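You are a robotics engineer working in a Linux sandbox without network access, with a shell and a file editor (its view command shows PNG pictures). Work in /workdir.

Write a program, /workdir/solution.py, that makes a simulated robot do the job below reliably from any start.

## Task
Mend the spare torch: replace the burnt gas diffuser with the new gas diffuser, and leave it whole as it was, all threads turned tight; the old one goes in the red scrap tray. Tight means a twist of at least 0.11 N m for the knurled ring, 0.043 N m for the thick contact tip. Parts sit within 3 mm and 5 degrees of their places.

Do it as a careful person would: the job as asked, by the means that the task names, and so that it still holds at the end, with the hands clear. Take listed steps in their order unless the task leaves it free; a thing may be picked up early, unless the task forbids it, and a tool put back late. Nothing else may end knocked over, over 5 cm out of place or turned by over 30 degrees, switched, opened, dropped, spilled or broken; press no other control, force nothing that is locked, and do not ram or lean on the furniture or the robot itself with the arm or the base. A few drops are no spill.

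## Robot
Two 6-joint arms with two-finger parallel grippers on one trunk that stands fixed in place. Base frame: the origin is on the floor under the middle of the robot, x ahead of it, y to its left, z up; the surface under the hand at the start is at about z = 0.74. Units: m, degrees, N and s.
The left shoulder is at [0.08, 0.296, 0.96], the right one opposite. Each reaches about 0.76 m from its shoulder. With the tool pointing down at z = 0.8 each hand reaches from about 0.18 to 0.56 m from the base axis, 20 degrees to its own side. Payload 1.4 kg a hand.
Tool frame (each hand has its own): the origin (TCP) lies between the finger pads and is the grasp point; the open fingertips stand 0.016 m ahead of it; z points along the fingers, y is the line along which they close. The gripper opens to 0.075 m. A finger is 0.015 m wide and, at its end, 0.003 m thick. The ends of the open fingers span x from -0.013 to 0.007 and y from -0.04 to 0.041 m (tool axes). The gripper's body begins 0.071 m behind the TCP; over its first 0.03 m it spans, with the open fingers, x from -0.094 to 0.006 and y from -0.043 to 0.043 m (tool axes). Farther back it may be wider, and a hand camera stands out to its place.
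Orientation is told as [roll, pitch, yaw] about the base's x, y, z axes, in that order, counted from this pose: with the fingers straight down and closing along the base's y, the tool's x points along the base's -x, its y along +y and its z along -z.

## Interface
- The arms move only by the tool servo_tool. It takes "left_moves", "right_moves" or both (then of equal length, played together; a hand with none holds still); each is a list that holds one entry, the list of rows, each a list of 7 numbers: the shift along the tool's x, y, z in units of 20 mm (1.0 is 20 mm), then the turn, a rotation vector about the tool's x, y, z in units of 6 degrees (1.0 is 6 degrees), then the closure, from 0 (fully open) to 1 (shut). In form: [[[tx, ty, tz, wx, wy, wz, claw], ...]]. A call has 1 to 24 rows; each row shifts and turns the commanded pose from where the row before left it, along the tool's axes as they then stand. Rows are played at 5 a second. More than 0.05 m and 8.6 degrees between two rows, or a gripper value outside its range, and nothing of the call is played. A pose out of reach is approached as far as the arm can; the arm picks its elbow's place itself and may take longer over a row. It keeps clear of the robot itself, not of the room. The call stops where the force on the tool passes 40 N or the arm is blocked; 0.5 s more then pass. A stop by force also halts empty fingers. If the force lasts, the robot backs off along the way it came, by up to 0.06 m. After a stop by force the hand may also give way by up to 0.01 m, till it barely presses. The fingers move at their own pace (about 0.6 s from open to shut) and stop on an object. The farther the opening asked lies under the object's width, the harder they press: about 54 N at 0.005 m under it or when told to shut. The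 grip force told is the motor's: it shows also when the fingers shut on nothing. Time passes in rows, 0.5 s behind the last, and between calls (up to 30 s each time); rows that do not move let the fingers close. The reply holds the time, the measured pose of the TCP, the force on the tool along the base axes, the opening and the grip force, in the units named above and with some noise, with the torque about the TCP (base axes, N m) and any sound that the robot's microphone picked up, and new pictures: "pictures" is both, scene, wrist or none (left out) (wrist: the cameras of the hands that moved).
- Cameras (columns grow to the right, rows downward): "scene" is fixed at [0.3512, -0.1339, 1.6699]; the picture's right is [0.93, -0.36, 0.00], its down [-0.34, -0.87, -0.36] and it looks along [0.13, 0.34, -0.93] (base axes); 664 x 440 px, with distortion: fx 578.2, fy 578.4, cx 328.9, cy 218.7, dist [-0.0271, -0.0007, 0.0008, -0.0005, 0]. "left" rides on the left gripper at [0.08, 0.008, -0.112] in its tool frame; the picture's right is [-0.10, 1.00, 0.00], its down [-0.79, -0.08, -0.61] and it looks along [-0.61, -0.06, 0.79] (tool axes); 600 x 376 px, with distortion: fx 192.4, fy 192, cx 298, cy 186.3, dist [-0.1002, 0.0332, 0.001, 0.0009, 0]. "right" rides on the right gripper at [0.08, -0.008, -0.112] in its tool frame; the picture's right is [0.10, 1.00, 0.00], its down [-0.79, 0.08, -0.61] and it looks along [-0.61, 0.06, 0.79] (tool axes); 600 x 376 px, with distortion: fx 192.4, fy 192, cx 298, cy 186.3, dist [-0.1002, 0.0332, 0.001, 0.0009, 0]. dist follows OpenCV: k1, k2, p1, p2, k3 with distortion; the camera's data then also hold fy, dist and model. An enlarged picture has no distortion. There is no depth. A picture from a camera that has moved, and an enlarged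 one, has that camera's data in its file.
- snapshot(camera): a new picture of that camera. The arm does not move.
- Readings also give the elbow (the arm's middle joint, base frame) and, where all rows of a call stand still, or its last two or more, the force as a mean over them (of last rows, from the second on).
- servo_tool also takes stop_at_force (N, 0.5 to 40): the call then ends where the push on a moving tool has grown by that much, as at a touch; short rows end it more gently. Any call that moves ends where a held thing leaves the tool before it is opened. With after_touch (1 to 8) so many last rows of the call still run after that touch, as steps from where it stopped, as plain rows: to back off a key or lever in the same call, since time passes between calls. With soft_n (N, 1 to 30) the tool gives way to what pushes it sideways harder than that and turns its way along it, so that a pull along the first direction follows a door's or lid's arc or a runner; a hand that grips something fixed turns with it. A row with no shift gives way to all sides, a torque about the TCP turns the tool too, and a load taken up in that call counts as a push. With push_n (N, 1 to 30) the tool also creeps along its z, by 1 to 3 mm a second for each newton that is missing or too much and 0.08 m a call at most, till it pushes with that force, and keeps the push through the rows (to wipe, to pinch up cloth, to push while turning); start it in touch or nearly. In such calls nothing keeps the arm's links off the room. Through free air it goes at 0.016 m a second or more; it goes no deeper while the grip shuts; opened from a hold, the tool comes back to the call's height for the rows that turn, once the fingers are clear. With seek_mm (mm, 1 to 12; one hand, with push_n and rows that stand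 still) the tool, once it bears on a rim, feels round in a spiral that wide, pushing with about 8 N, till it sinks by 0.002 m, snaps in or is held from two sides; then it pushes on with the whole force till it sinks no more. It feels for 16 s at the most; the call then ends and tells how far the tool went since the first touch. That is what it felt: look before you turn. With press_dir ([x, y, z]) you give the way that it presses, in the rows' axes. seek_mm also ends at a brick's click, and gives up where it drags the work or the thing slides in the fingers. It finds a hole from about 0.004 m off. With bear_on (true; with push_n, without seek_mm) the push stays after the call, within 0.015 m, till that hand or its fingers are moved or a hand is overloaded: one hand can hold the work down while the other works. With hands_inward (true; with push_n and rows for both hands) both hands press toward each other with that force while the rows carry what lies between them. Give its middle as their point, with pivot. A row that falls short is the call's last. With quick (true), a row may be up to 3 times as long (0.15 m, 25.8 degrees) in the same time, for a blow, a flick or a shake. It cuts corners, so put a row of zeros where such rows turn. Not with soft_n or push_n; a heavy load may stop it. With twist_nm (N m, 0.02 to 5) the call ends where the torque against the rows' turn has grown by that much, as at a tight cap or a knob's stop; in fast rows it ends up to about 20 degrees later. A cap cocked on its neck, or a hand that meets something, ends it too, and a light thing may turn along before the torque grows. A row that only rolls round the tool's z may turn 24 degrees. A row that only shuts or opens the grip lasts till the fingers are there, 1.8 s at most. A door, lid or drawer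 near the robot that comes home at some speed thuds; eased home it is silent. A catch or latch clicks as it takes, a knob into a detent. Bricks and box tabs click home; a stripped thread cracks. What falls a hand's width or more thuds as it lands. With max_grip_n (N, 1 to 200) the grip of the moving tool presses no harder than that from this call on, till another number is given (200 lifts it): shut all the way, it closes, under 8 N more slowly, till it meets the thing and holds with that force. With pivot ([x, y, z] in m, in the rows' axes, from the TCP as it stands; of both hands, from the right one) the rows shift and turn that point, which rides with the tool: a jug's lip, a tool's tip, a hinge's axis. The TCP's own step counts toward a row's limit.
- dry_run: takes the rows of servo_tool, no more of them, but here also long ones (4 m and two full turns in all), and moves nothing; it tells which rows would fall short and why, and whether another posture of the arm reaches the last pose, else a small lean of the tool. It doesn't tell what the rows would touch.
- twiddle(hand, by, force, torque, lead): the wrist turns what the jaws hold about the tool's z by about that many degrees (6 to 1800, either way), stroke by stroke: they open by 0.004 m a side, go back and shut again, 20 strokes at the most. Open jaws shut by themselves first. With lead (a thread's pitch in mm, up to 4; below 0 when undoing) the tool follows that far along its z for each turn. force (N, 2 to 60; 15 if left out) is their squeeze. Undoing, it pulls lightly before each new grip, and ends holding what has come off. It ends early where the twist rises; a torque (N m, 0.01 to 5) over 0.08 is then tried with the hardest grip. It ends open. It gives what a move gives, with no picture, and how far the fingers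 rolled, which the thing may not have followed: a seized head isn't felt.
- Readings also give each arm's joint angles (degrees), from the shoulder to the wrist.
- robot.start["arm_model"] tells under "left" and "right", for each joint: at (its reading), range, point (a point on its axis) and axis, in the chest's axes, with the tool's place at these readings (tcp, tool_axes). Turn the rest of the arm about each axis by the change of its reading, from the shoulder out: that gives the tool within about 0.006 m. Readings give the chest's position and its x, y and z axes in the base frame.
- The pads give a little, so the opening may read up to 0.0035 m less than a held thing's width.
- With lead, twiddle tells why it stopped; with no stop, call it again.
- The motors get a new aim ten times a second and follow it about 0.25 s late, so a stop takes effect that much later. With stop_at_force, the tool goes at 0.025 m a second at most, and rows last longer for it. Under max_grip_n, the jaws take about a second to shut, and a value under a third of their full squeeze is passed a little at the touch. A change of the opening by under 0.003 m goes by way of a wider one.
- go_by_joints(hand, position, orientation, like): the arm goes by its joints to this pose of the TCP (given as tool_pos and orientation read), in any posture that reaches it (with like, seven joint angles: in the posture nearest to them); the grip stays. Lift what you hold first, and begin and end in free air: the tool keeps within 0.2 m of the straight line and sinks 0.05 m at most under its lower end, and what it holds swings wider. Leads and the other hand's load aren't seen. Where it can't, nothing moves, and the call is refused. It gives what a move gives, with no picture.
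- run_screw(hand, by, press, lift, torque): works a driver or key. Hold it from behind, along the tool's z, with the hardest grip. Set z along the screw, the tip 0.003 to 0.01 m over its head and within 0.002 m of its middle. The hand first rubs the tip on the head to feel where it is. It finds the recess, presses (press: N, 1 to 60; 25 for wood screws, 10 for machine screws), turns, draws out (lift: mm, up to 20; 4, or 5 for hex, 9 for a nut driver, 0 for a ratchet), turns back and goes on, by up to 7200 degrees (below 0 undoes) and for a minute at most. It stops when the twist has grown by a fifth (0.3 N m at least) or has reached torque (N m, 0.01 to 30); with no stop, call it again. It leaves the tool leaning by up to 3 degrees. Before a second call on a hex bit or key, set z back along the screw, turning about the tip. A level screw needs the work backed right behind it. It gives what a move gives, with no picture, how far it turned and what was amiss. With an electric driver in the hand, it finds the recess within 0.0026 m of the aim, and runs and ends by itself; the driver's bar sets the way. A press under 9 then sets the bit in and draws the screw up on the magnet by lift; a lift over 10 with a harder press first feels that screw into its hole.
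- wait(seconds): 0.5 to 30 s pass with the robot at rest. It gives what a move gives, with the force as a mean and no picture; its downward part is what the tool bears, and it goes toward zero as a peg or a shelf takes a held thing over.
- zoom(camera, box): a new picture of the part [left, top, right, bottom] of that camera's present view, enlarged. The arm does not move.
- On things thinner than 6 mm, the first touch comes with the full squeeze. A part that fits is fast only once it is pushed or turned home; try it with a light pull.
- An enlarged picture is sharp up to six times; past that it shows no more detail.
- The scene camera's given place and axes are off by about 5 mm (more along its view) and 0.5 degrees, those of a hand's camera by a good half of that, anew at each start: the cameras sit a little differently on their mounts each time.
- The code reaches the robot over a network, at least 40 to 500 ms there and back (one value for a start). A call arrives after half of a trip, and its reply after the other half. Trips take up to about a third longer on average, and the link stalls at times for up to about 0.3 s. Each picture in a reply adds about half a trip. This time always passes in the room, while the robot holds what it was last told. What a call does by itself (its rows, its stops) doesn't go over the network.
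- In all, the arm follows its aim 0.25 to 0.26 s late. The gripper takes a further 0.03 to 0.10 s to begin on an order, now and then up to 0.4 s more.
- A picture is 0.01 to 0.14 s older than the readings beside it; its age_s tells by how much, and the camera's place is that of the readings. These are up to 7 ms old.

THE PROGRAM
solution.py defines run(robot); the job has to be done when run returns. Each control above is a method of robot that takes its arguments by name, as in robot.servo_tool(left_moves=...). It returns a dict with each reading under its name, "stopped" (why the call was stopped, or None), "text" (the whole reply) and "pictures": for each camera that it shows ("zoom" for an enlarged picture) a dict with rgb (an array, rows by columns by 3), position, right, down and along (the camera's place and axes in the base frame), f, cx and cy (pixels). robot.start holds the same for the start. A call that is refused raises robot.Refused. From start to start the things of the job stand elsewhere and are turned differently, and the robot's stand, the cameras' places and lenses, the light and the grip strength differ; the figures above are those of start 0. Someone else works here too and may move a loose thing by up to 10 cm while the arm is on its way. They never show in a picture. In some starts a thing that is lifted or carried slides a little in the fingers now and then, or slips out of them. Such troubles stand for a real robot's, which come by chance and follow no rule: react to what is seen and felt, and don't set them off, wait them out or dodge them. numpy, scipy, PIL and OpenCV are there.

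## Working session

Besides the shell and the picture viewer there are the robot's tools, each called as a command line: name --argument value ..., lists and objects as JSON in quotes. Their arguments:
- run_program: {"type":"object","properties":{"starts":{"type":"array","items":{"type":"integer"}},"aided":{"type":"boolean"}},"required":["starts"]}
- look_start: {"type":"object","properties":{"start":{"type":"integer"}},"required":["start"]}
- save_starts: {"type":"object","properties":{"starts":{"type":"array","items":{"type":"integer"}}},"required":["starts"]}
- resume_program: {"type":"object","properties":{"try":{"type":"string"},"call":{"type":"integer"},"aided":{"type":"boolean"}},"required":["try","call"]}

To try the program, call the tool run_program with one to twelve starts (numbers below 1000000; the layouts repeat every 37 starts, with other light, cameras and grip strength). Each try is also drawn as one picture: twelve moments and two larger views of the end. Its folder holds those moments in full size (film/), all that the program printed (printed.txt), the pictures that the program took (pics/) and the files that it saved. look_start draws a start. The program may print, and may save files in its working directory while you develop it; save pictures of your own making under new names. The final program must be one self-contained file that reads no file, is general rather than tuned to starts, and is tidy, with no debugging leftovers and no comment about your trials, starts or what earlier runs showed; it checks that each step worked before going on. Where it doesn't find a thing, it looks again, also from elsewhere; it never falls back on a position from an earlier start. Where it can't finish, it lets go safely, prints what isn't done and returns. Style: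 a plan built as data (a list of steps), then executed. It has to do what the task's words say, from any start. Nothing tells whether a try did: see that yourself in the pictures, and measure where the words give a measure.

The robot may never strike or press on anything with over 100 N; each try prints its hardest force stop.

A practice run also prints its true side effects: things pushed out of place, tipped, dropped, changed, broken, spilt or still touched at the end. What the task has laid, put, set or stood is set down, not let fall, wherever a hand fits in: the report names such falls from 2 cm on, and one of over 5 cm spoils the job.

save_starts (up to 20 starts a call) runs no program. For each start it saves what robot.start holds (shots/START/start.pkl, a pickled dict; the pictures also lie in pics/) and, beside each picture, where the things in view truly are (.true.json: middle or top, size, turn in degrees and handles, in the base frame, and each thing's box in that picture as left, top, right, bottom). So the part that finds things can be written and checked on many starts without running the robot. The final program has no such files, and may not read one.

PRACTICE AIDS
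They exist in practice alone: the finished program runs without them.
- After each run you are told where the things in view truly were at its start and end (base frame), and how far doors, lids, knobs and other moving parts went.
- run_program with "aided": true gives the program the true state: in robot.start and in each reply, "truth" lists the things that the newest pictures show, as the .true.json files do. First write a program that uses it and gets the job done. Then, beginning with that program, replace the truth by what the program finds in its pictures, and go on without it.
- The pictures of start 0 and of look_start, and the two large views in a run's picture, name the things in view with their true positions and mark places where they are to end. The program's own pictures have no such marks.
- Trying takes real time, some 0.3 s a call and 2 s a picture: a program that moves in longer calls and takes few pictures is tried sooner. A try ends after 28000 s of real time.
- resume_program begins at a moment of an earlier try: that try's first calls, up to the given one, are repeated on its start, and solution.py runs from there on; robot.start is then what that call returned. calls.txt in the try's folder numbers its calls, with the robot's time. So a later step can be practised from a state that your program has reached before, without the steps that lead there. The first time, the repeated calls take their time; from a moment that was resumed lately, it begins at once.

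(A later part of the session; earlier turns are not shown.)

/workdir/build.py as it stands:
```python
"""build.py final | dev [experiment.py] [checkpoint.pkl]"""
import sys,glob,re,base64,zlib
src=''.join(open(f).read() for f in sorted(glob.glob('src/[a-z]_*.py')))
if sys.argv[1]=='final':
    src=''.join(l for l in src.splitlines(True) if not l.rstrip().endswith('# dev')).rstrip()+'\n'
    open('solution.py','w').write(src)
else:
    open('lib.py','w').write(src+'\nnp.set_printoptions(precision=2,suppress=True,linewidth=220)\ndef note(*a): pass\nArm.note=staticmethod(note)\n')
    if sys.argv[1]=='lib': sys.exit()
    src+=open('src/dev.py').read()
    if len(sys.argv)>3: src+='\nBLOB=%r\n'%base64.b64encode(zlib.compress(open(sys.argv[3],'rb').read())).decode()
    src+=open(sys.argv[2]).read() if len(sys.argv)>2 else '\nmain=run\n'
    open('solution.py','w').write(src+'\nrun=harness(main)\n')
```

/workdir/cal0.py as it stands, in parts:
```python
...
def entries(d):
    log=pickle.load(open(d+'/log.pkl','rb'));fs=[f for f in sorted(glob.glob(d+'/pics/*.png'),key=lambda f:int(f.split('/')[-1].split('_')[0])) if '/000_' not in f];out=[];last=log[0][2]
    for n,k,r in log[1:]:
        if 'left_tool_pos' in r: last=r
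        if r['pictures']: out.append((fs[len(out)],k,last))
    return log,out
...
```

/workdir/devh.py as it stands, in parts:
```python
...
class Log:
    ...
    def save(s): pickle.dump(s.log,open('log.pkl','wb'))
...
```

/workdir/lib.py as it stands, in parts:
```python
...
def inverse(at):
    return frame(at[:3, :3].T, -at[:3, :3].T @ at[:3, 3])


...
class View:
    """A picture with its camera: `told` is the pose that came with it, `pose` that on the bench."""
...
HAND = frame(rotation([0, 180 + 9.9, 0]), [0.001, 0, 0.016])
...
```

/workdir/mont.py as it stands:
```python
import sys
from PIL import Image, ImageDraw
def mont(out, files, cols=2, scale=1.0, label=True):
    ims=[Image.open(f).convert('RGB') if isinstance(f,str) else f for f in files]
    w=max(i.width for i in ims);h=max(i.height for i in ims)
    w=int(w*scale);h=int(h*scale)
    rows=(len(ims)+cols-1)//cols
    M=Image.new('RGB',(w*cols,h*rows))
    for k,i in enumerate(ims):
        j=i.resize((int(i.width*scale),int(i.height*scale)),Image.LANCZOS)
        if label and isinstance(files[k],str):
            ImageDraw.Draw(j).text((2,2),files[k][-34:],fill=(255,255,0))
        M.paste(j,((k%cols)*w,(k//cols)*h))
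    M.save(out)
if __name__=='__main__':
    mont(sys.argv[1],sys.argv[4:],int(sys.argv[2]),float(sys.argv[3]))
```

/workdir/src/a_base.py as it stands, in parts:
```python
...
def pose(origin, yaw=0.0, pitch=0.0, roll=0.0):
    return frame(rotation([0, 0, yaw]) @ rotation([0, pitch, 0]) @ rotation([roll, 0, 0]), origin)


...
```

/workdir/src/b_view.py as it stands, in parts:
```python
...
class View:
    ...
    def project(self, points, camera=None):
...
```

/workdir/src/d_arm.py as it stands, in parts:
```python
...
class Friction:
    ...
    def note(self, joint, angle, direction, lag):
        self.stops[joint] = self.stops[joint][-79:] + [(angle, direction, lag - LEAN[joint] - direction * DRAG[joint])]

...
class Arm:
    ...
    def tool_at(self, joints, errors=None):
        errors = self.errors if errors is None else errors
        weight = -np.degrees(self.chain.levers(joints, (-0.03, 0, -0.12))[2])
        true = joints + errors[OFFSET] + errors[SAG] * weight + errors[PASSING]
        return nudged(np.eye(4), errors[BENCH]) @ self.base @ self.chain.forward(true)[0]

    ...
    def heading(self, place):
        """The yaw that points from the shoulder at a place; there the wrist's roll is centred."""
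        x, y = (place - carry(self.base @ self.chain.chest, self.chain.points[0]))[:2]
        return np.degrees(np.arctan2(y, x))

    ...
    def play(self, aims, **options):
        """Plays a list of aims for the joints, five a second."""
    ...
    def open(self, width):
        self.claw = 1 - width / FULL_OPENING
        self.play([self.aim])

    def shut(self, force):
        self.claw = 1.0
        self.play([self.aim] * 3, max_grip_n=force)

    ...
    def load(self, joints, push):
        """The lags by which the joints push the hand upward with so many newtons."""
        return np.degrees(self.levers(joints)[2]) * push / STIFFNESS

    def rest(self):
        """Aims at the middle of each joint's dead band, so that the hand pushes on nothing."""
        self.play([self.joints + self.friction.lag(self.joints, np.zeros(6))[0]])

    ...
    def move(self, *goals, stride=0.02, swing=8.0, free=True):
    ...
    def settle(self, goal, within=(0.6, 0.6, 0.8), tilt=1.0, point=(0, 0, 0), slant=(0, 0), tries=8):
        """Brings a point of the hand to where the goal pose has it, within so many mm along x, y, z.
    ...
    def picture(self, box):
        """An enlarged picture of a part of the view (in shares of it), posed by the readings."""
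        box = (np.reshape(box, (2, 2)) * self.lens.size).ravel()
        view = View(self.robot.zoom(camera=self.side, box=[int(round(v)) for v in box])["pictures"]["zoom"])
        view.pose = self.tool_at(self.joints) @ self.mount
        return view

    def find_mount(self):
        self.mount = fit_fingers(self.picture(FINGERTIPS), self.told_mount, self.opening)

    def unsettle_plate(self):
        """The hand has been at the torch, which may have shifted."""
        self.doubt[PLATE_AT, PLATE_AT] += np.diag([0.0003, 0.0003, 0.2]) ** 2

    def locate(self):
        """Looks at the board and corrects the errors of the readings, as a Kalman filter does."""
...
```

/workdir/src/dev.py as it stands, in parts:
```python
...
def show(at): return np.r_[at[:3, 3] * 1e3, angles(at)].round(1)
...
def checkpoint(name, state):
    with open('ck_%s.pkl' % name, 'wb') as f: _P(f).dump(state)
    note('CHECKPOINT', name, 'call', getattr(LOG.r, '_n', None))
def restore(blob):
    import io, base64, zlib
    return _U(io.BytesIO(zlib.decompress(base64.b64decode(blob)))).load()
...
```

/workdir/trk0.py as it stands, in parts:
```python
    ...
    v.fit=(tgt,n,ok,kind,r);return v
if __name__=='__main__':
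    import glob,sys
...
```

View /workdir/runs/007_start0/pics/103_zoom.png

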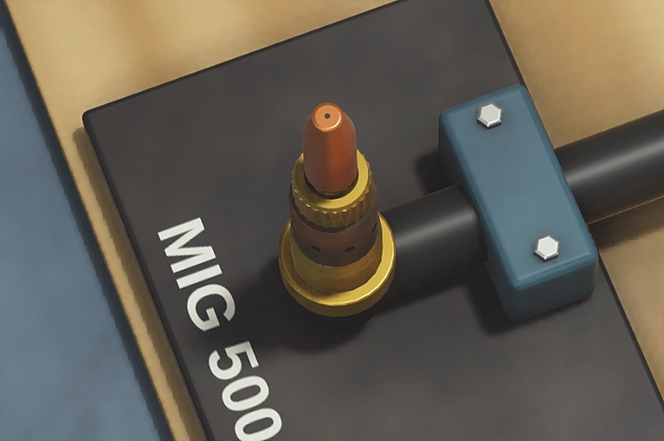

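View /workdir/runs/007_start0/pics/097_zoom.png

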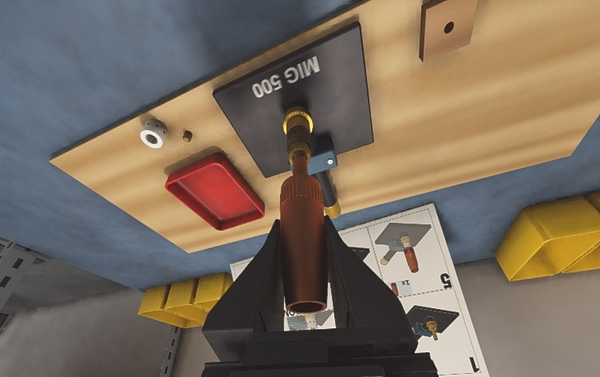

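View /workdir/runs/007_start0/pics/100_zoom.png

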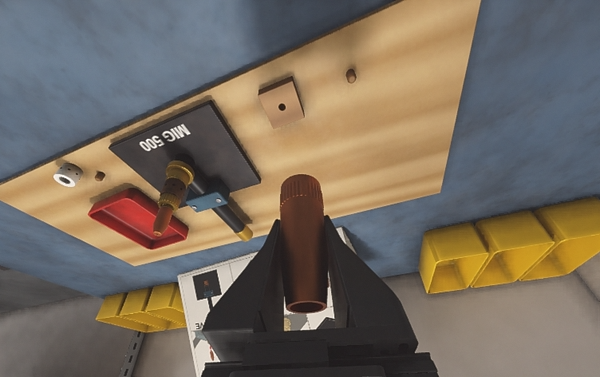

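```bash
cd /workdir && python3 mont.py tmp/m.png 2 1.3 runs/007_start0/pics/098_zoom.png runs/007_start0/pics/101_zoom.png runs/007_start0/pics/040_zoom.png runs/007_start0/pics/044_zoom.png; cat vis0.py; ls shots/0 shots/0/pics; cat shots/0/pics/*scene.true.json
```

```text
import numpy as np,cv2,json
from PIL import Image
from kin import *
def load(f):
    p=json.load(open(f[:-4]+'.json'));p['rgb']=np.array(Image.open(f).convert('RGB'));return p
class View:
    def __init__(s,p):
        s.rgb=p['rgb'].astype(np.float32);s.f=np.array([p['f'],p.get('fy',p['f'])]);s.c=np.array([p['cx'],p['cy']])
        s.k=np.array(p.get('dist',np.zeros(5)),float)
        R=np.array([p['right'],p['down'],p['along']]).T;u,_,v=np.linalg.svd(R)
        s.told=T(u@v,p['position']);s.pose=s.told.copy();s.h,s.w=s.rgb.shape[:2]
    def proj(s,P,pose=None):
        A=s.pose if pose is None else pose
        c=(np.asarray(P)-A[:3,3])@A[:3,:3];z=np.maximum(c[...,2],1e-3);x=np.clip(c[...,0]/z,-4,4);y=np.clip(c[...,1]/z,-4,4)
        r=x*x+y*y;k=s.k;g=1+r*(k[0]+r*(k[1]+r*k[4]))
        return np.stack([x*g+2*k[2]*x*y+k[3]*(r+2*x*x),y*g+k[2]*(r+2*y*y)+2*k[3]*x*y],-1)*s.f+s.c
    def ray(s,uv):
        K=np.array([[s.f[0],0,s.c[0]],[0,s.f[1],s.c[1]],[0,0,1]])
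        n=cv2.undistortPoints(np.asarray(uv,float).reshape(-1,1,2),K,s.k).reshape(-1,2)
        return np.c_[n,np.ones(len(n))]@s.pose[:3,:3].T
    def onz(s,uv,z):
        d=s.ray(uv);o=s.pose[:3,3];return o+d*((z-o[2])/d[:,2])[:,None]
    def at(s,uv,img=None):
        uv=uv.astype(np.float32);return cv2.remap(s.rgb if img is None else img,uv[...,0],uv[...,1],cv2.INTER_LINEAR,borderMode=cv2.BORDER_REPLICATE)
def draw(v,pts,sc=2,col=(0,255,0),im=None):
    if im is None: im=cv2.resize(v.rgb.clip(0,255).astype(np.uint8),None,fx=sc,fy=sc,interpolation=cv2.INTER_CUBIC)
    for p in pts:
        if abs(p).max()<5000: cv2.circle(im,tuple(int(x) for x in ((p+.5)*sc-.5)*16),10,col,-1,cv2.LINE_AA,4)
    return im
shots/0:
pics
start.pkl

shots/0/pics:
000_left.json
000_left.png
000_left.true.json
000_right.json
000_right.png
000_right.true.json
000_scene.json
000_scene.png
000_scene.true.json
{"time_s": 0.0, "things": [{"name": "new gas diffuser", "centre": [0.417, 0.049, 0.761], "size": [0.021, 0.021, 0.022], "yaw": 120.0, "tilt": 0, "foot_top_z": [0.75, 0.772], "box": [319, 300, 332, 316]}, {"name": "thick contact tip", "centre": [0.452, 0.2, 0.852], "size": [0.012, 0.012, 0.038], "yaw": -90.0, "tilt": 0, "foot_top_z": [0.833, 0.871], "box": [307, 189, 315, 196]}, {"name": "copper nozzle", "centre": [0.452, 0.2, 0.831], "size": [0.029, 0.029, 0.086], "yaw": -90.0, "tilt": 0, "foot_top_z": [0.788, 0.874], "box": [302, 184, 321, 220]}, {"name": "scrap", "top": [0.52, 0.057, 0.754], "size": [0.104, 0.084], "yaw": 3.0}, {"name": "spare torch neck", "centre": [0.505, 0.2, 0.795], "size": [0.14, 0.195, 0.091], "yaw": -90.0, "tilt": 0, "foot_top_z": [0.75, 0.841], "box": [274, 170, 398, 265]}, {"name": "torch parts board", "centre": [0.52, 0.2, 0.751], "size": [0.62, 0.24, 0.022], "yaw":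 -90.0, "tilt": 0, "foot_top_z": [0.74, 0.762], "box": [260, 45, 494, 410]}, {"name": "red scrap tray", "centre": [0.52, 0.057, 0.762], "size": [0.11, 0.09, 0.025], "yaw": 3.0, "tilt": 0, "foot_top_z": [0.75, 0.775], "box": [343, 242, 426, 318]}]}
```

View /workdir/tmp/m.png

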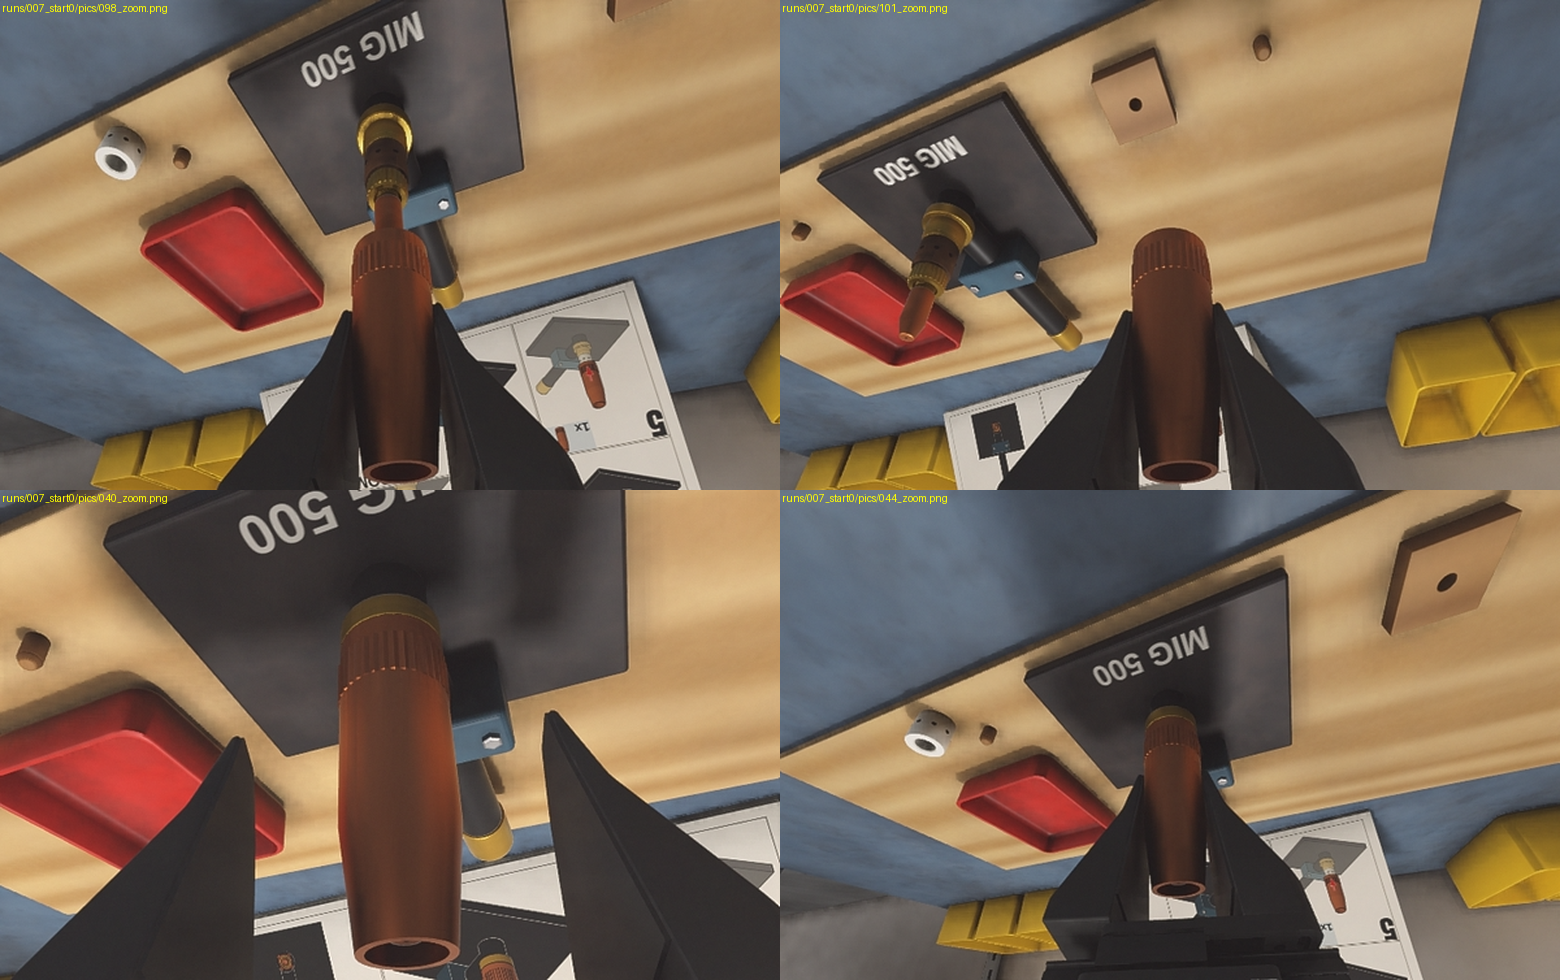

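```bash
cd /workdir && cat > tmp/lay.py <<'E'
import json,glob,numpy as np
for s in range(20):
    T={}
    for f in glob.glob(f'shots/{s}/pics/*.true.json'):
        for t in json.load(open(f))['things']: T[t['name']]=t
    b=T['torch parts board']['centre'];o=np.array([b[0]-.068,b[1],.75])
    g=lambda n:(((np.array(T[n]['centre'])-o)*1e3).round().astype(int).tolist(),T[n]['yaw'],T[n]['tilt']) if n in T else None
    r=lambda n:round(np.hypot(T[n]['centre'][0]-.08,T[n]['centre'][1]-.296),3) if n in T else None
    print(s,o[:2].round(3),round(np.hypot(o[0]-.08,o[1]-.296),3),'dif',g('new gas diffuser'),r('new gas diffuser'),'tray',g('red scrap tray'),r('red scrap tray'),[n for n in T if n not in('new gas diffuser','thick contact tip','copper nozzle','scrap','spare torch neck','torch parts board','red scrap tray')])
E
python3 tmp/lay.py; python3 - <<'E'
import pickle
s=pickle.load(open('/workdir/shots/2/start.pkl','rb'))
print(s['arm_model']['left']); print(s['chest position'],s['chest axes'])
for k in range(20):
    s=pickle.load(open(f'/workdir/shots/{k}/start.pkl','rb'));print(k,s['left_tool_pos'],s['right_tool_pos'],s['pictures']['scene']['position'],s['pictures']['scene']['f'],s['pictures']['scene']['rgb'].shape,s['pictures']['left']['f'],s['pictures']['left']['rgb'].shape)
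E
```

```text
0 [0.452 0.2  ] 0.384 dif ([-35, -151, 11], 120.0, 0) 0.418 tray ([68, -143, 12], 3.0, 0) 0.501 []
1 [0.452 0.1  ] 0.42 dif ([-73, -48, 1], 153.0, 0) 0.386 tray ([8, -235, 12], -90.0, 0) 0.575 []
2 [0.502 0.05 ] 0.488 dif ([64, -121, 11], -139.0, 0) 0.609 tray ([8, -235, 12], -90.0, 0) 0.645 []
3 [0.452 0.1  ] 0.42 dif ([45, -198, 11], 84.0, 0) 0.574 tray ([-40, -222, 12], -5.0, 0) 0.534 []
4 [0.502 0.15 ] 0.447 dif ([-12, -207, 11], -125.0, 0) 0.541 tray ([-112, -146, 8], 23.0, 4) 0.426 []
5 [0.452 0.1  ] 0.42 dif ([22, -104, 11], -132.0, 0) 0.495 tray ([8, -235, 12], -90.0, 0) 0.575 []
6 [0.452 0.1  ] 0.42 dif ([-87, -146, 1], -126.0, 0) 0.445 tray ([59, -176, 12], 76.0, 0) 0.569 []
7 [0.502 0.05 ] 0.488 dif ([-105, -127, 1], 138.0, 0) 0.49 tray ([51, -188, 12], 99.0, 0) 0.642 []
8 [0.452 0.1  ] 0.42 dif ([-112, -140, 1], -81.0, 0) 0.425 tray ([8, -235, 12], -90.0, 0) 0.575 []
9 [0.452 0.15 ] 0.4 dif ([-9, -100, 11], 141.0, 0) 0.439 tray ([-51, -210, 12], -153.0, 0) 0.479 []
10 [0.502 0.15 ] 0.447 dif ([-99, -104, 1], -19.0, 0) 0.408 tray ([8, -235, 12], -90.0, 0) 0.575 []
11 [0.452 0.1  ] 0.42 dif ([4, -95, 11], -108.0, 0) 0.475 tray ([-25, -213, 12], -156.0, 0) 0.536 []
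12 [0.452 0.1  ] 0.42 dif ([41, -119, 11], 60.0, 0) 0.519 tray ([-74, -204, 10], 122.0, 6) 0.499 []
13 [0.452 0.1  ] 0.42 dif ([45, -200, 11], -148.0, 0) 0.575 tray ([-36, -221, 12], -80.0, 0) 0.536 []
14 [0.452 0.1  ] 0.42 dif ([-76, -51, 1], 22.0, 0) 0.386 tray ([-67, -162, 11], 133.0, 7) 0.47 []
15 [0.502 0.2  ] 0.433 dif ([-84, 26, 1], -128.0, 0) 0.345 tray ([8, -235, 12], -90.0, 0) 0.543 []
16 [0.452 0.15 ] 0.4 dif ([50, -105, 11], 158.0, 0) 0.491 tray ([-71, -209, 10], -3.0, 8) 0.465 []
17 [0.502 0.2  ] 0.433 dif ([-82, -27, 1], -28.0, 0) 0.362 tray ([21, -209, 12], -20.0, 0) 0.538 []
18 [0.452 0.1  ] 0.42 dif ([-105, -58, 1], 158.0, 0) 0.369 tray ([11, -191, 12], -111.0, 0) 0.544 []
19 [0.452 0.1  ] 0.42 dif ([-108, -163, 1], 140.0, 0) 0.446 tray ([8, -235, 12], -90.0, 0) 0.575 []
{'at': [31.56, 16.28, 0.0, 82.77, 80.1, 89.02, 30.65], 'range': [[-148.0, 173.0], [-88.0, 118.0], [0.0, 0.0], [2.0, 175.0], [-88.0, 88.0], [2.0, 178.0], [-118.0, 118.0]], 'point': [[0.06, 0.3, -0.0409], [0.077, 0.2895, 0.0], [0.077, 0.2895, 0.0], [0.1401, 0.2508, 0.2534], [0.3543, 0.1192, 0.2741], [0.3889, 0.098, 0.2007], [0.3554, 0.1179, 0.1648]], 'axis': [[0.0, 0.0, -1.0], [0.5234, 0.8521, 0.0], [0.0, 0.0, 0.0], [0.5234, 0.8521, 0.0], [0.5234, 0.8521, 0.0], [0.852, -0.5233, 0.0148], [-0.0037, 0.0222, 0.9997]], 'slides': [False, False, False, False, False, False, False], 'tcp': [0.3119, 0.1156, 0.0337], 'tool_axes': [[-0.9999, 0.016, -0.004], [0.0161, 0.9996, -0.0222], [0.0037, -0.0222, -0.9997]]}
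[0.0001, -0.0001, 0.9599] [[1.0, -0.0004, 0.0], [0.0004, 1.0, 0.0], [0.0, 0.0, 1.0]]
0 [0.3195, 0.2365, 0.9924] [0.2679, -0.0276, 0.9938] [ 0.3512 -0.1339  1.6699] 578.2 (440, 664, 3) 192.4 (376, 600, 3)
1 [0.2889, 0.166, 0.9927] [0.264, -0.0627, 0.9936] [0.2967 0.0583 1.7288] 371.1 (440, 664, 3) 192.4 (376, 600, 3)
2 [0.3119, 0.1154, 0.9937] [0.2971, -0.1561, 1.0164] [0.2207 0.0113 1.7169] 578.2 (440, 664, 3) 192.4 (376, 600, 3)
3 [0.2463, 0.4784, 0.9892] [0.2657, -0.0681, 0.992] [0.2794 0.3146 1.7365] 578.2 (440, 664, 3) 192.4 (376, 600, 3)
4 [0.3269, 0.222, 0.9934] [0.269, -0.0395, 0.9932] [0.2808 0.2486 1.7351] 578.2 (440, 664, 3) 192.4 (376, 600, 3)
5 [0.2424, 0.4832, 0.9897] [0.3108, -0.1207, 0.9935] [0.2289 0.3303 1.733 ] 578.2 (440, 664, 3) 192.4 (376, 600, 3)
6 [0.2999, 0.1524, 0.9925] [0.2591, -0.0874, 0.9928] [ 0.1464 -0.0354  1.7088] 447.2 (440, 664, 3) 192.4 (376, 600, 3)
7 [0.3084, 0.1235, 0.9939] [0.3072, -0.1281, 0.9934] [0.3496 0.0772 1.752 ] 494.6 (440, 664, 3) 192.4 (376, 600, 3)
8 [0.2954, 0.1604, 0.9925] [0.2657, -0.066, 0.992] [ 0.2593 -0.4884  1.582 ] 578.2 (440, 664, 3) 192.4 (376, 600, 3)
9 [0.2988, 0.2623, 0.9919] [0.2677, -0.0576, 0.9932] [0.1411 0.2179 1.7114] 578.2 (440, 664, 3) 192.4 (376, 600, 3)
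10 [0.3284, 0.2222, 0.9927] [0.2697, -0.0349, 0.9942] [0.2254 0.0569 1.7339] 478.9 (440, 664, 3) 192.4 (376, 600, 3)
11 [0.2956, 0.1544, 1.0285] [0.3119, -0.1132, 0.994] [0.1446 0.0681 1.7131] 562.1 (440, 664, 3) 192.4 (376, 600, 3)
12 [0.2899, 0.1715, 0.9918] [0.2597, -0.0842, 0.9921] [ 0.2931 -0.2769  1.6957] 567.2 (440, 664, 3) 192.4 (376, 600, 3)
13 [0.2913, 0.172, 0.9915] [0.3069, -0.1292, 0.9932] [0.1164 0.0636 2.0624] 578.2 (440, 664, 3) 192.4 (376, 600, 3)
14 [0.3218, 0.2336, 0.9921] [0.3144, -0.1095, 0.9933] [0.2617 0.2023 1.7077] 561.7 (440, 664, 3) 192.4 (376, 600, 3)
15 [0.3356, 0.2863, 0.9922] [0.2691, -0.0325, 0.9947] [ 0.3178 -0.1263  1.7058] 578.2 (440, 664, 3) 192.4 (376, 600, 3)
16 [0.3083, 0.2527, 1.0287] [0.2675, -0.0388, 0.9947] [0.2288 0.1183 1.7303] 498.2 (440, 664, 3) 192.4 (376, 600, 3)
17 [0.2818, 0.2826, 0.9923] [0.2693, -0.0427, 0.9935] [0.2086 0.1361 1.7125] 485.2 (440, 664, 3) 192.4 (376, 600, 3)
18 [0.3325, 0.2201, 0.9921] [0.2633, -0.0769, 0.9922] [0.1613 0.3137 2.0709] 578.2 (440, 664, 3) 192.4 (376, 600, 3)
19 [0.298, 0.1465, 0.993] [0.3096, -0.1197, 0.9933] [0.2295 0.0029 1.7717] 430.1 (440, 664, 3) 192.4 (376, 600, 3)
```

```bash
cd /workdir && python3 - <<'E'
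s=open('src/d_arm.py').read()
s=s.replace('''    def find_mount(self):''','''    def closeup(self, point, size):
        """An enlarged picture of what lies within `size` of a point."""
        camera = self.tool_at(self.joints) @ self.mount
        pixels = self.lens.project(point + size * np.vstack([np.eye(3), -np.eye(3)]), camera) / self.lens.size
        half = np.clip(np.ptp(pixels, axis=0).max() / 2, 1 / 12, 0.5)
        middle = pixels.mean(0).clip(half, 1 - half)
        return self.picture(np.r_[middle - half, middle + half])

    def find_mount(self):''')
open('src/d_arm.py','w').write(s)
E
cat > e6.py <<'E'
def wr(arm):
    r=arm.reply;return np.array(r.get('left_mean force',r['left_contact_force'])),np.array(r['left_ft_torque']),r['left_gripper_width'],r['left_finger_force']
def main(robot):
    arm=restore(BLOB)
    P=np.array([-.02,.27,0]);h=arm.heading(P)
    arm.move(pose(P+[0,0,.12],h,-10),pose(P+[0,0,.045],h,-10));arm.locate();note(show(arm.hand),*wr(arm))
    arm.move(pose(P+[0,0,.030],h,-10),stride=.004,free=False);note(show(arm.hand),*wr(arm));arm.locate();arm.rest();arm.open(.05);note(show(arm.hand),*wr(arm))
    arm.move(pose(P+[0,0,.12],h,-10));arm.locate()
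    B=np.array([-.013,.14,.01]);h=arm.heading(B)
    arm.move(pose(B+[0,0,.11],h,0),pose(B+[0,0,.02],h,0));arm.play([arm.aim]*3);arm.locate();arm.closeup(B,.03)
    arm.move(pose(B+[0,0,.02],h+60,0));arm.play([arm.aim]*3);arm.locate();arm.closeup(B,.03)
    h0=arm.heading(np.zeros(3));T=np.array([0,0,.085])
    arm.move(pose(B+[0,0,.13],h,0),pose([0,0,.14],h0,0));arm.play([arm.aim]*3);arm.unsettle_plate();arm.locate();arm.closeup(T,.035)
    G=pose([0,0,.135],h0-100,0);arm.move(G);arm.locate();arm.open(.03)
    G=pose([0,0,.098],h0-100,0);arm.move(G,stride=.008);arm.locate();note(arm.settle(G),show(arm.hand));arm.locate();arm.closeup(T+[0,0,.01],.03)
    checkpoint('tip',arm)
    for k in range(3):
        arm.shut(20);note('shut',show(arm.hand),*wr(arm))
        for y in(-96,-92,-88,-60,0,50,100) if k==0 else (100,):
            arm.move(pose([0,0,.098],h0+y,0),free=False);note(y,show(arm.hand),arm.aim-arm.joints,*wr(arm))
        arm.locate();note(show(arm.hand))
        arm.open(.03);note('open',show(arm.hand),*wr(arm));arm.locate();arm.closeup(T+[0,0,.01],.03)
        arm.move(G,swing=16);note('back',show(arm.hand));arm.locate();note(arm.settle(G),show(arm.hand))
    arm.locate();arm.closeup(T+[0,0,.01],.03)
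    checkpoint('tip3',arm)
E
python3 build.py dev e6.py runs/007_start0/ck_up.pkl
```

```text
(no output)
```

resume_program --try "007_start0" --call 79 --aided true

```text
start 0: the program ran to its end; ended at 269 s after 76 calls; force stops 0; side effects: none; picture: runs/008_start0/film.png
truly, at the start (base frame, m): new gas diffuser middle [0.417, 0.049, 0.761], turned 120.0 degrees; thick contact tip middle [0.452, 0.2, 0.852], turned -90.0 degrees; copper nozzle middle [0.452, 0.2, 0.831], turned -90.0 degrees; scrap top [0.52, 0.057, 0.754], turned 3.0 degrees; spare torch neck middle [0.505, 0.2, 0.795], turned -90.0 degrees; torch parts board middle [0.52, 0.2, 0.751], turned -90.0 degrees; red scrap tray middle [0.52, 0.057, 0.762], turned 3.0 degrees
truly, at the end (base frame, m): new gas diffuser middle [0.417, 0.049, 0.761], turned 120.0 degrees; knurled ring middle [0.452, 0.2, 0.831], turned -90.0 degrees; thick contact tip middle [0.452, 0.2, 0.854], turned 150.0 degrees; copper nozzle middle [0.429, 0.468, 0.793], turned -51.0 degrees; burnt gas diffuser middle [0.452, 0.2, 0.814], turned -90.0 degrees; scrap top [0.52, 0.057, 0.754], turned 3.0 degrees; spare torch neck middle [0.504, 0.2, 0.795], turned -90.0 degrees; torch parts board middle [0.52, 0.2, 0.751], turned -90.0 degrees; red scrap tray middle [0.52, 0.057, 0.762], turned 3.0 degrees; torch leaflet middle [0.792, 0.152, 0.873], turned -84.0 degrees
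```

```bash
cd /workdir && cat runs/008_start0/dbg.txt | cut -c1-200; ls runs/008_start0/pics | grep png | tr '\n' ' '; tail -3 runs/008_start0/calls.txt
```

```text
#2 p1 143s locate 65 [-0.53 -0.27 -0.32 -0.01 0.17 -0.08 0. 0.07 -0. ] [-0.37 0.67 -0.06]
#2 p1 143s [-26.6 267.6 41.6 24.5 -8.9 -0. ] [0.25 -0.13 0.17] [-0.03 0.03 -0.04] 0.028 27.9
#3 p1 145s [-23.8 268.2 31.6 24.1 -9. -0.1] [-1.04 -0.57 3.38] [-0.02 0.01 0.06] 0.028 27.8
#4 p2 145s locate 61 [-0.2 0.09 0.01 -0. 0.02 -0. -0. 0. 0. ] [-0.37 0.75 -0.06]
#6 p2 147s [-23.7 267.5 31.9 24. -9. -0. ] [-0.36 0. 0.05] [0. 0. -0.03] 0.0498 0
#8 p3 150s locate 101 [-0.12 0.16 0.09 0.02 0. 0.04 -0.02 -0.02 0. ] [-0.37 0.75 -0.06]
#11 p4 156s locate 129 [-0.14 0.21 -0.24 0.09 0.04 0.02 -0.02 -0.09 0. ] [-0.39 0.73 -0.05]
#15 p6 160s locate 110 [0.05 -0.51 -0.05 -0.11 -0.04 -0.11 -0.01 0.16 0.01] [-0.4 0.64 -0.05]
#19 p8 167s locate 238 [-0.01 0.1 0. 0.07 0.01 0.07 0.04 -0.09 -0.01] [-0.42 0.79 -0.04]
#22 p10 171s locate 183 [0.43 0.14 0.06 0.01 -0.15 0.06 0.13 0.04 0.01] [-0.38 0.71 -0.05]
#25 p11 176s locate 138 [-0.37 -0.19 -0.27 -0.01 0.13 0.01 0.03 0.01 0.01] [-0.24 0.75 -0.04]
#28 p11 183s True [-0.5 0.1 97.9 -113.7 -0.1 -0.2]
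#29 p12 183s locate 163 [0.06 -0.37 -0.15 -0. 0.01 -0.07 -0. 0.03 0.01] [-0.22 0.76 -0.02]
#30 p13 183s CHECKPOINT tip call 31
#31 p13 186s shut [-1.3 -1.5 97.6 -114. -0.2 -0.3] [0.23 -0.24 0.37] [0.04 -0.02 0.08] 0.0112 23.2
#32 p13 187s -96 [-1.1 -1. 97.8 -111.3 -0.2 -0.2] [-0.91 -1.41 0.87 -1.68 0.15 0.81] [2.7 -2.7 0.5] [-0.01 0.08 -0.1 ] 0.0112 22.4
#33 p13 189s -92 [-0.9 -0.4 97.7 -107.5 -0.2 -0.2] [-0.12 0.21 -0.16 -1.67 1.15 1.23] [-0.14 -0.55 0.34] [-0.06 0.04 -0.06] 0.0112 22.5
#34 p13 190s -88 [-0.8 -0.9 97.8 -103.4 -0.1 -0.1] [-0.21 0.22 -0.17 -1.57 1.12 1.15] [0.86 -0.42 0.57] [-0.05 0.1 -0.1 ] 0.0112 22.9
#35 p13 193s -60 [0. -0.7 97.7 -73.8 -0.3 -0.1] [-0.73 0.23 -0.18 -1.2 1.23 -0.17] [0.1 -1. -0.4] [0.14 0.06 0. ] 0.0112 23.2
#36 p13 196s 0 [1.4 0.8 97.9 -13.3 -0.3 -0. ] [-0.55 0.31 -0.29 -1.08 0.89 -0.26] [-1.1 -0.4 0.2] [0.02 0.04 0. ] 0.0112 23
#37 p13 199s 50 [1.2 2.3 98.2 36. -0.3 0. ] [-0.45 0.31 -0.19 1.01 0.73 -0.1 ] [-0.8 -1.6 0.5] [-0.02 -0.14 -0.02] 0.0112 22.8
#38 p13 202s 100 [-1. 3.2 98.2 86.3 -0.3 0.4] [-0.37 0.23 -0.08 0.75 -1.1 -0.08] [-0.4 -0.4 0. ] [0.04 -0.13 -0.02] 0.0112 22.5
#39 p14 202s locate 172 [0.17 -0.39 0.06 -0.08 -0.11 -0.03 -0.05 0.03 -0. ] [-0.22 0.8 -0.01]
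#39 p14 202s [-0.3 3. 98.4 86.3 -0.2 0.2]
#40 p14 203s open [0. 2.9 98.6 86.3 -0.1 0.1] [0.46 -0.16 -0.05] [0.04 -0.04 -0.01] 0.0303 0
#41 p15 203s locate 165 [-0.21 -0.04 -0.21 0.02 0.07 -0.01 -0.02 -0.02 -0. ] [-0.26 0.82 -0.02]
#43 p16 207s back [-1.1 -0.1 98. -115.9 -0.3 -0.2]
#44 p17 207s locate 147 [0.43 0.11 0.1 0. -0.15 0.02 0.01 0.04 0. ] [-0.28 0.8 -0.02]
#44 p17 207s True [-0.4 0.3 98.2 -115.9 -0.2 -0.1]
#45 p17 210s shut [-0.9 0.1 98.3 -115.6 -0.2 -0.2] [-1.78 1.22 -0.6 ] [0. -0.13 -0.02] 0.0115 22.1
#47 p17 218s 100 [0.3 2.3 98.9 86.4 -0.3 -0.1] [-0.5 0.42 -1.21 0.74 0.81 -0.3 ] [-1.6 0.4 -0.6] [-0.06 -0.09 0.02] 0.0115 21.8
#48 p18 218s locate 172 [-0.14 -0.13 -0.14 -0.01 0.04 -0.02 -0.02 -0.01 -0. ] [-0.27 0.84 -0.02]
#48 p18 218s [-0.5 2.1 98.8 86.3 -0.2 0.1]
#49 p18 219s open [-0.2 2.8 98.8 86.3 -0.4 0.1] [-1.79 -0.02 -0.73] [-0.05 -0.01 -0.01] 0.0302 0
#50 p19 219s locate 166 [-0.05 -0.15 0.07 -0.04 -0. -0.01 -0.01 -0.01 -0. ] [-0.29 0.83 -0.02]
#52 p20 224s back [-0.4 -1.7 97.9 -115.8 -0. 0.2]
#53 p21 224s locate 138 [0.43 0.47 0.03 0.06 -0.14 0.06 0.01 0.02 0. ] [-0.31 0.81 -0.02]
#57 p21 234s True [-0.3 0.1 98.2 -114.6 -0.2 0.2]
#58 p21 236s shut [-0.1 0.2 98.3 -114.6 -0.2 0.2] [-1.56 0.42 1.13] [0.03 0.02 -0.04] 0.0111 21.5
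#60 p21 243s 100 [0.9 4.9 98.7 86.4 -0.5 0.1] [-0.21 1.64 -1.1 0.46 0.54 -0.07] [-3.3 1. -0.2] [-0.07 -0.21 0.01] 0.0111 21.1
#61 p22 243s locate 173 [-0.52 -0.47 0.08 -0.05 0.09 -0.09 -0.01 0. 0. ] [-0.3 0.83 -0.02]
#61 p22 243s [-0.3 3.9 98.8 86.3 -0.4 0.3]
#62 p22 244s open [-0.4 4. 98.8 86.3 -0.4 0.3] [-2.32 0.13 0.24] [-0.04 0.01 0. ] 0.0304 0
#63 p23 244s locate 166 [-0.05 -0.19 0.06 -0.02 -0.02 -0.03 -0.01 -0.01 -0. ] [-0.31 0.83 -0.02]
#65 p24 249s back [2.8 -0.9 98.4 -115.9 -0.1 0.6]
#66 p25 249s locate 142 [0.37 0.25 0.28 0.04 -0.15 0.06 0.01 0.03 0. ] [-0.32 0.82 -0.02]
#74 p25 269s False [1.8 1.2 99.1 -114.2 -0. 0.2]
#75 p26 269s locate 135 [-0.36 -0.23 -0.24 0. 0.13 -0.02 0.01 0. 0. ] [-0.31 0.85 -0.02]
#76 p27 269s CHECKPOINT tip3 call 77
#76 p27 269s cpu 2.45
102_zoom.png 105_zoom.png 107_zoom.png 111_zoom.png 115_zoom.png 116_zoom.png 119_zoom.png 120_zoom.png 124_zoom.png 125_zoom.png 127_zoom.png 131_zoom.png 135_zoom.png 136_zoom.png 147_zoom.png 149_zoom.png 150_zoom.png 153_zoom.png 157_zoom.png 160_zoom.png 161_zoom.png 163_zoom.png 173_zoom.png 175_zoom.png 176_zoom.png 178_zoom.png 188_zoom.png 189_zoom.png 153 268.8 s servo_tool
154 268.9 s zoom
155 269.1 s zoom
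```

```bash
cd /workdir && cat > rv.py <<'E'
"""offline helpers: views of a run"""
import glob,json,pickle,numpy as np,cv2
from PIL import Image
import lib
from lib import *
def load(f):
    p=json.load(open(f[:-4]+'.json'));p['rgb']=np.array(Image.open(f).convert('RGB'));return p
class Run:
    def __init__(s,name):
        s.dir=glob.glob('runs/%s*'%name)[0]
        s.files=sorted((f for f in glob.glob(s.dir+'/pics/*.png') if '/000_' not in f),key=lambda f:int(f.split('/')[-1].split('_')[0]))
        s.meta={n:(p,d) for n,p,d in pickle.load(open(s.dir+'/views.pkl','rb'))}
    def view(s,n):
        v=View(load(s.files[n-1]))
        if n in s.meta: v.pose,v.d=s.meta[n]; v.hand=v.pose@inverse(v.d['mount'])@HAND if 'mount' in v.d else None
        return v
def draw(v,pts=(),sc=1.5,col=(0,255,0),im=None,r=.7):
    if im is None: im=cv2.resize(v.rgb.clip(0,255).astype(np.uint8),None,fx=sc,fy=sc,interpolation=cv2.INTER_CUBIC)
    for p in np.reshape(pts,(-1,2)):
        if abs(p).max()<5000: cv2.circle(im,tuple(int(x) for x in ((p+.5)*sc-.5)*16),int(16*r),col,-1,cv2.LINE_AA,4)
    return im
def sheet(ims,cols,out='tmp/m.png',labels=None):
    h=max(i.shape[0] for i in ims);w=max(i.shape[1] for i in ims);rows=-(-len(ims)//cols)
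    M=np.zeros((rows*h,cols*w,3),np.uint8)
    for k,i in enumerate(ims):
        i=np.ascontiguousarray(i)
        if labels: cv2.putText(i,str(labels[k]),(3,14),cv2.FONT_HERSHEY_SIMPLEX,.45,(255,255,0),1,cv2.LINE_AA)
        M[k//cols*h:k//cols*h+i.shape[0],k%cols*w:k%cols*w+i.shape[1]]=i
    Image.fromarray(M).save(out)
def gam(im,g=.7): return (255*(im/255.)**g).astype(np.uint8)
if __name__=='__main__':
    import sys
    R=Run(sys.argv[1]);cols=int(sys.argv[2]);sc=float(sys.argv[3]);ns=[int(a) for a in sys.argv[4:]]
    sheet([gam(draw(R.view(n),sc=sc),.8) for n in ns],cols,labels=ns)
E
python3 rv.py 008 3 1 5 7 9 13 16 20 22 24 27
```

```text
(no output)
```

View /workdir/tmp/m.png

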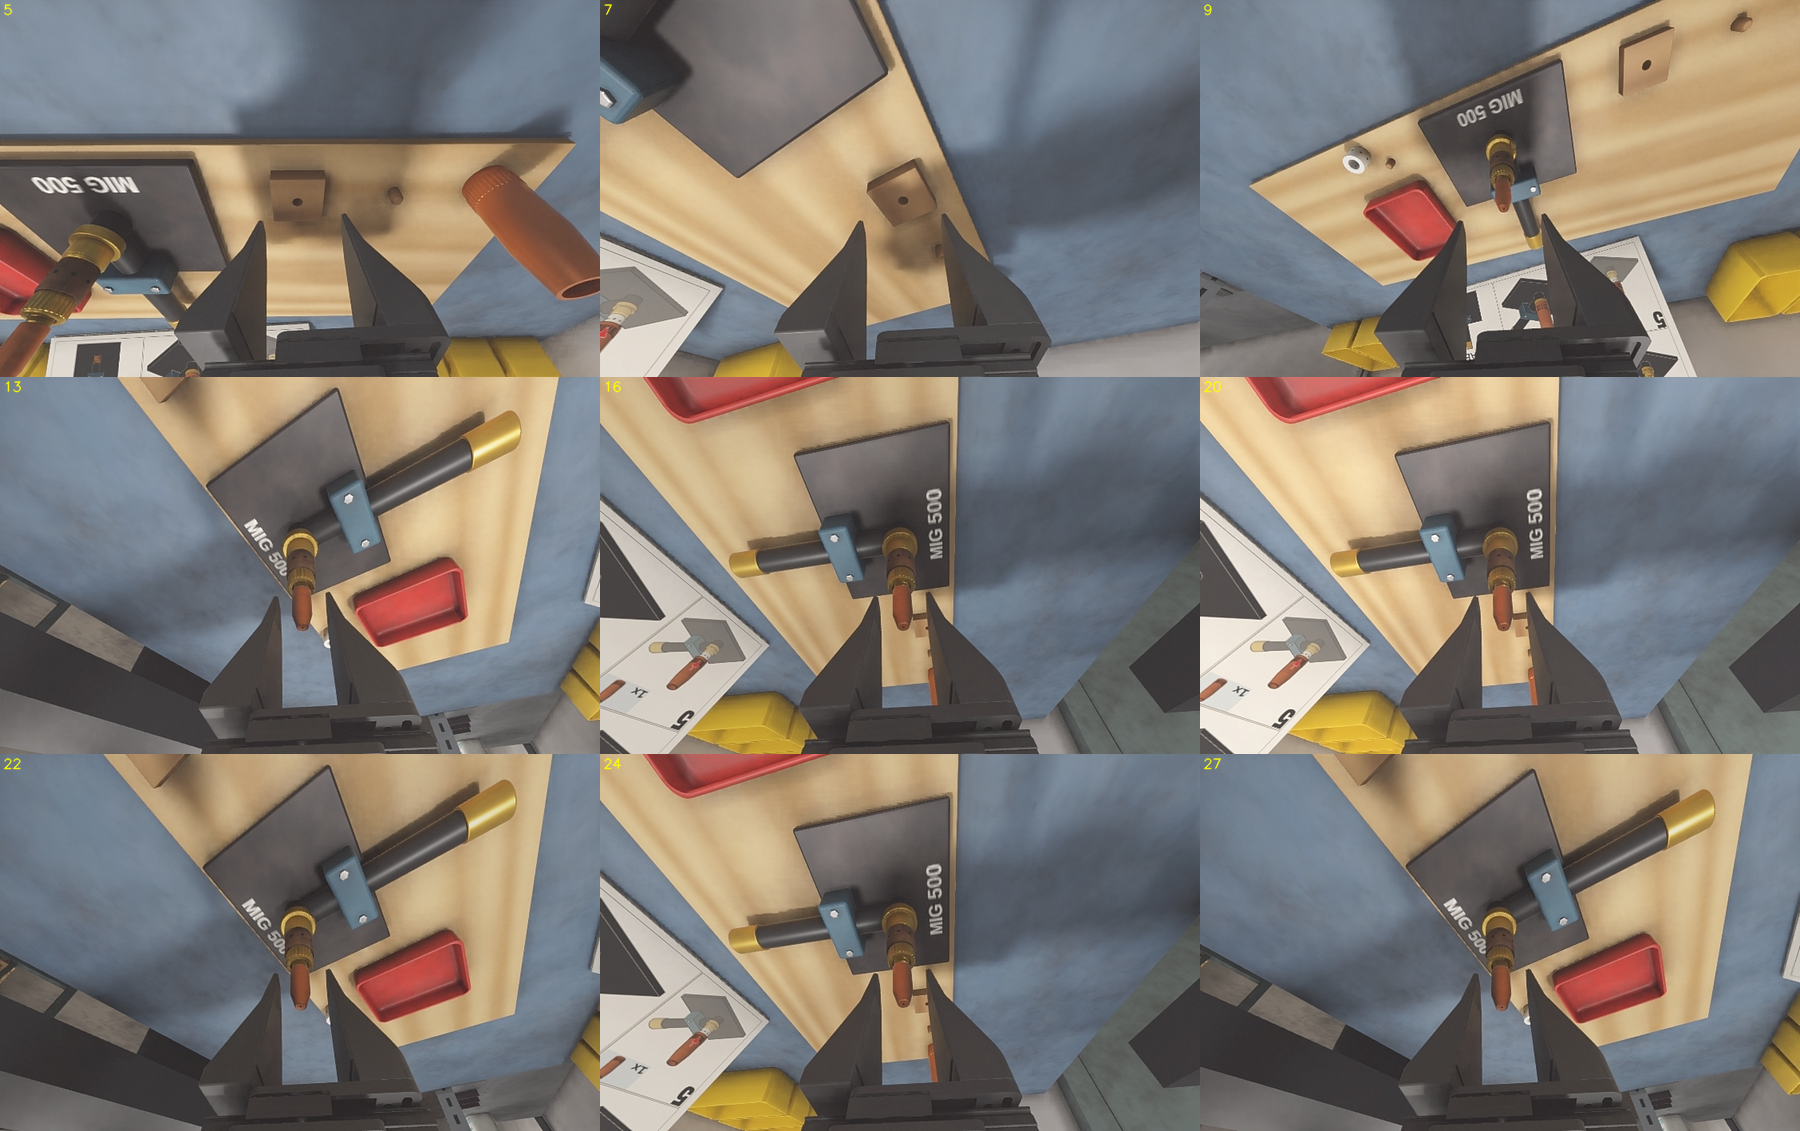

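```bash
cd /workdir && python3 - <<'E'
s=open('rv.py').read()
s=s.replace("        s.meta=","        s.log=pickle.load(open(s.dir+'/log.pkl','rb'));n=sum(len(r['pictures']) for _,_,r in s.log[1:]);s.files=s.files[len(s.files)-n:]\n        s.meta=")
open('rv.py','w').write(s)
E
python3 rv.py 008 3 1 5 7 9 13 16 20 24 27
```

```text
(no output)
```

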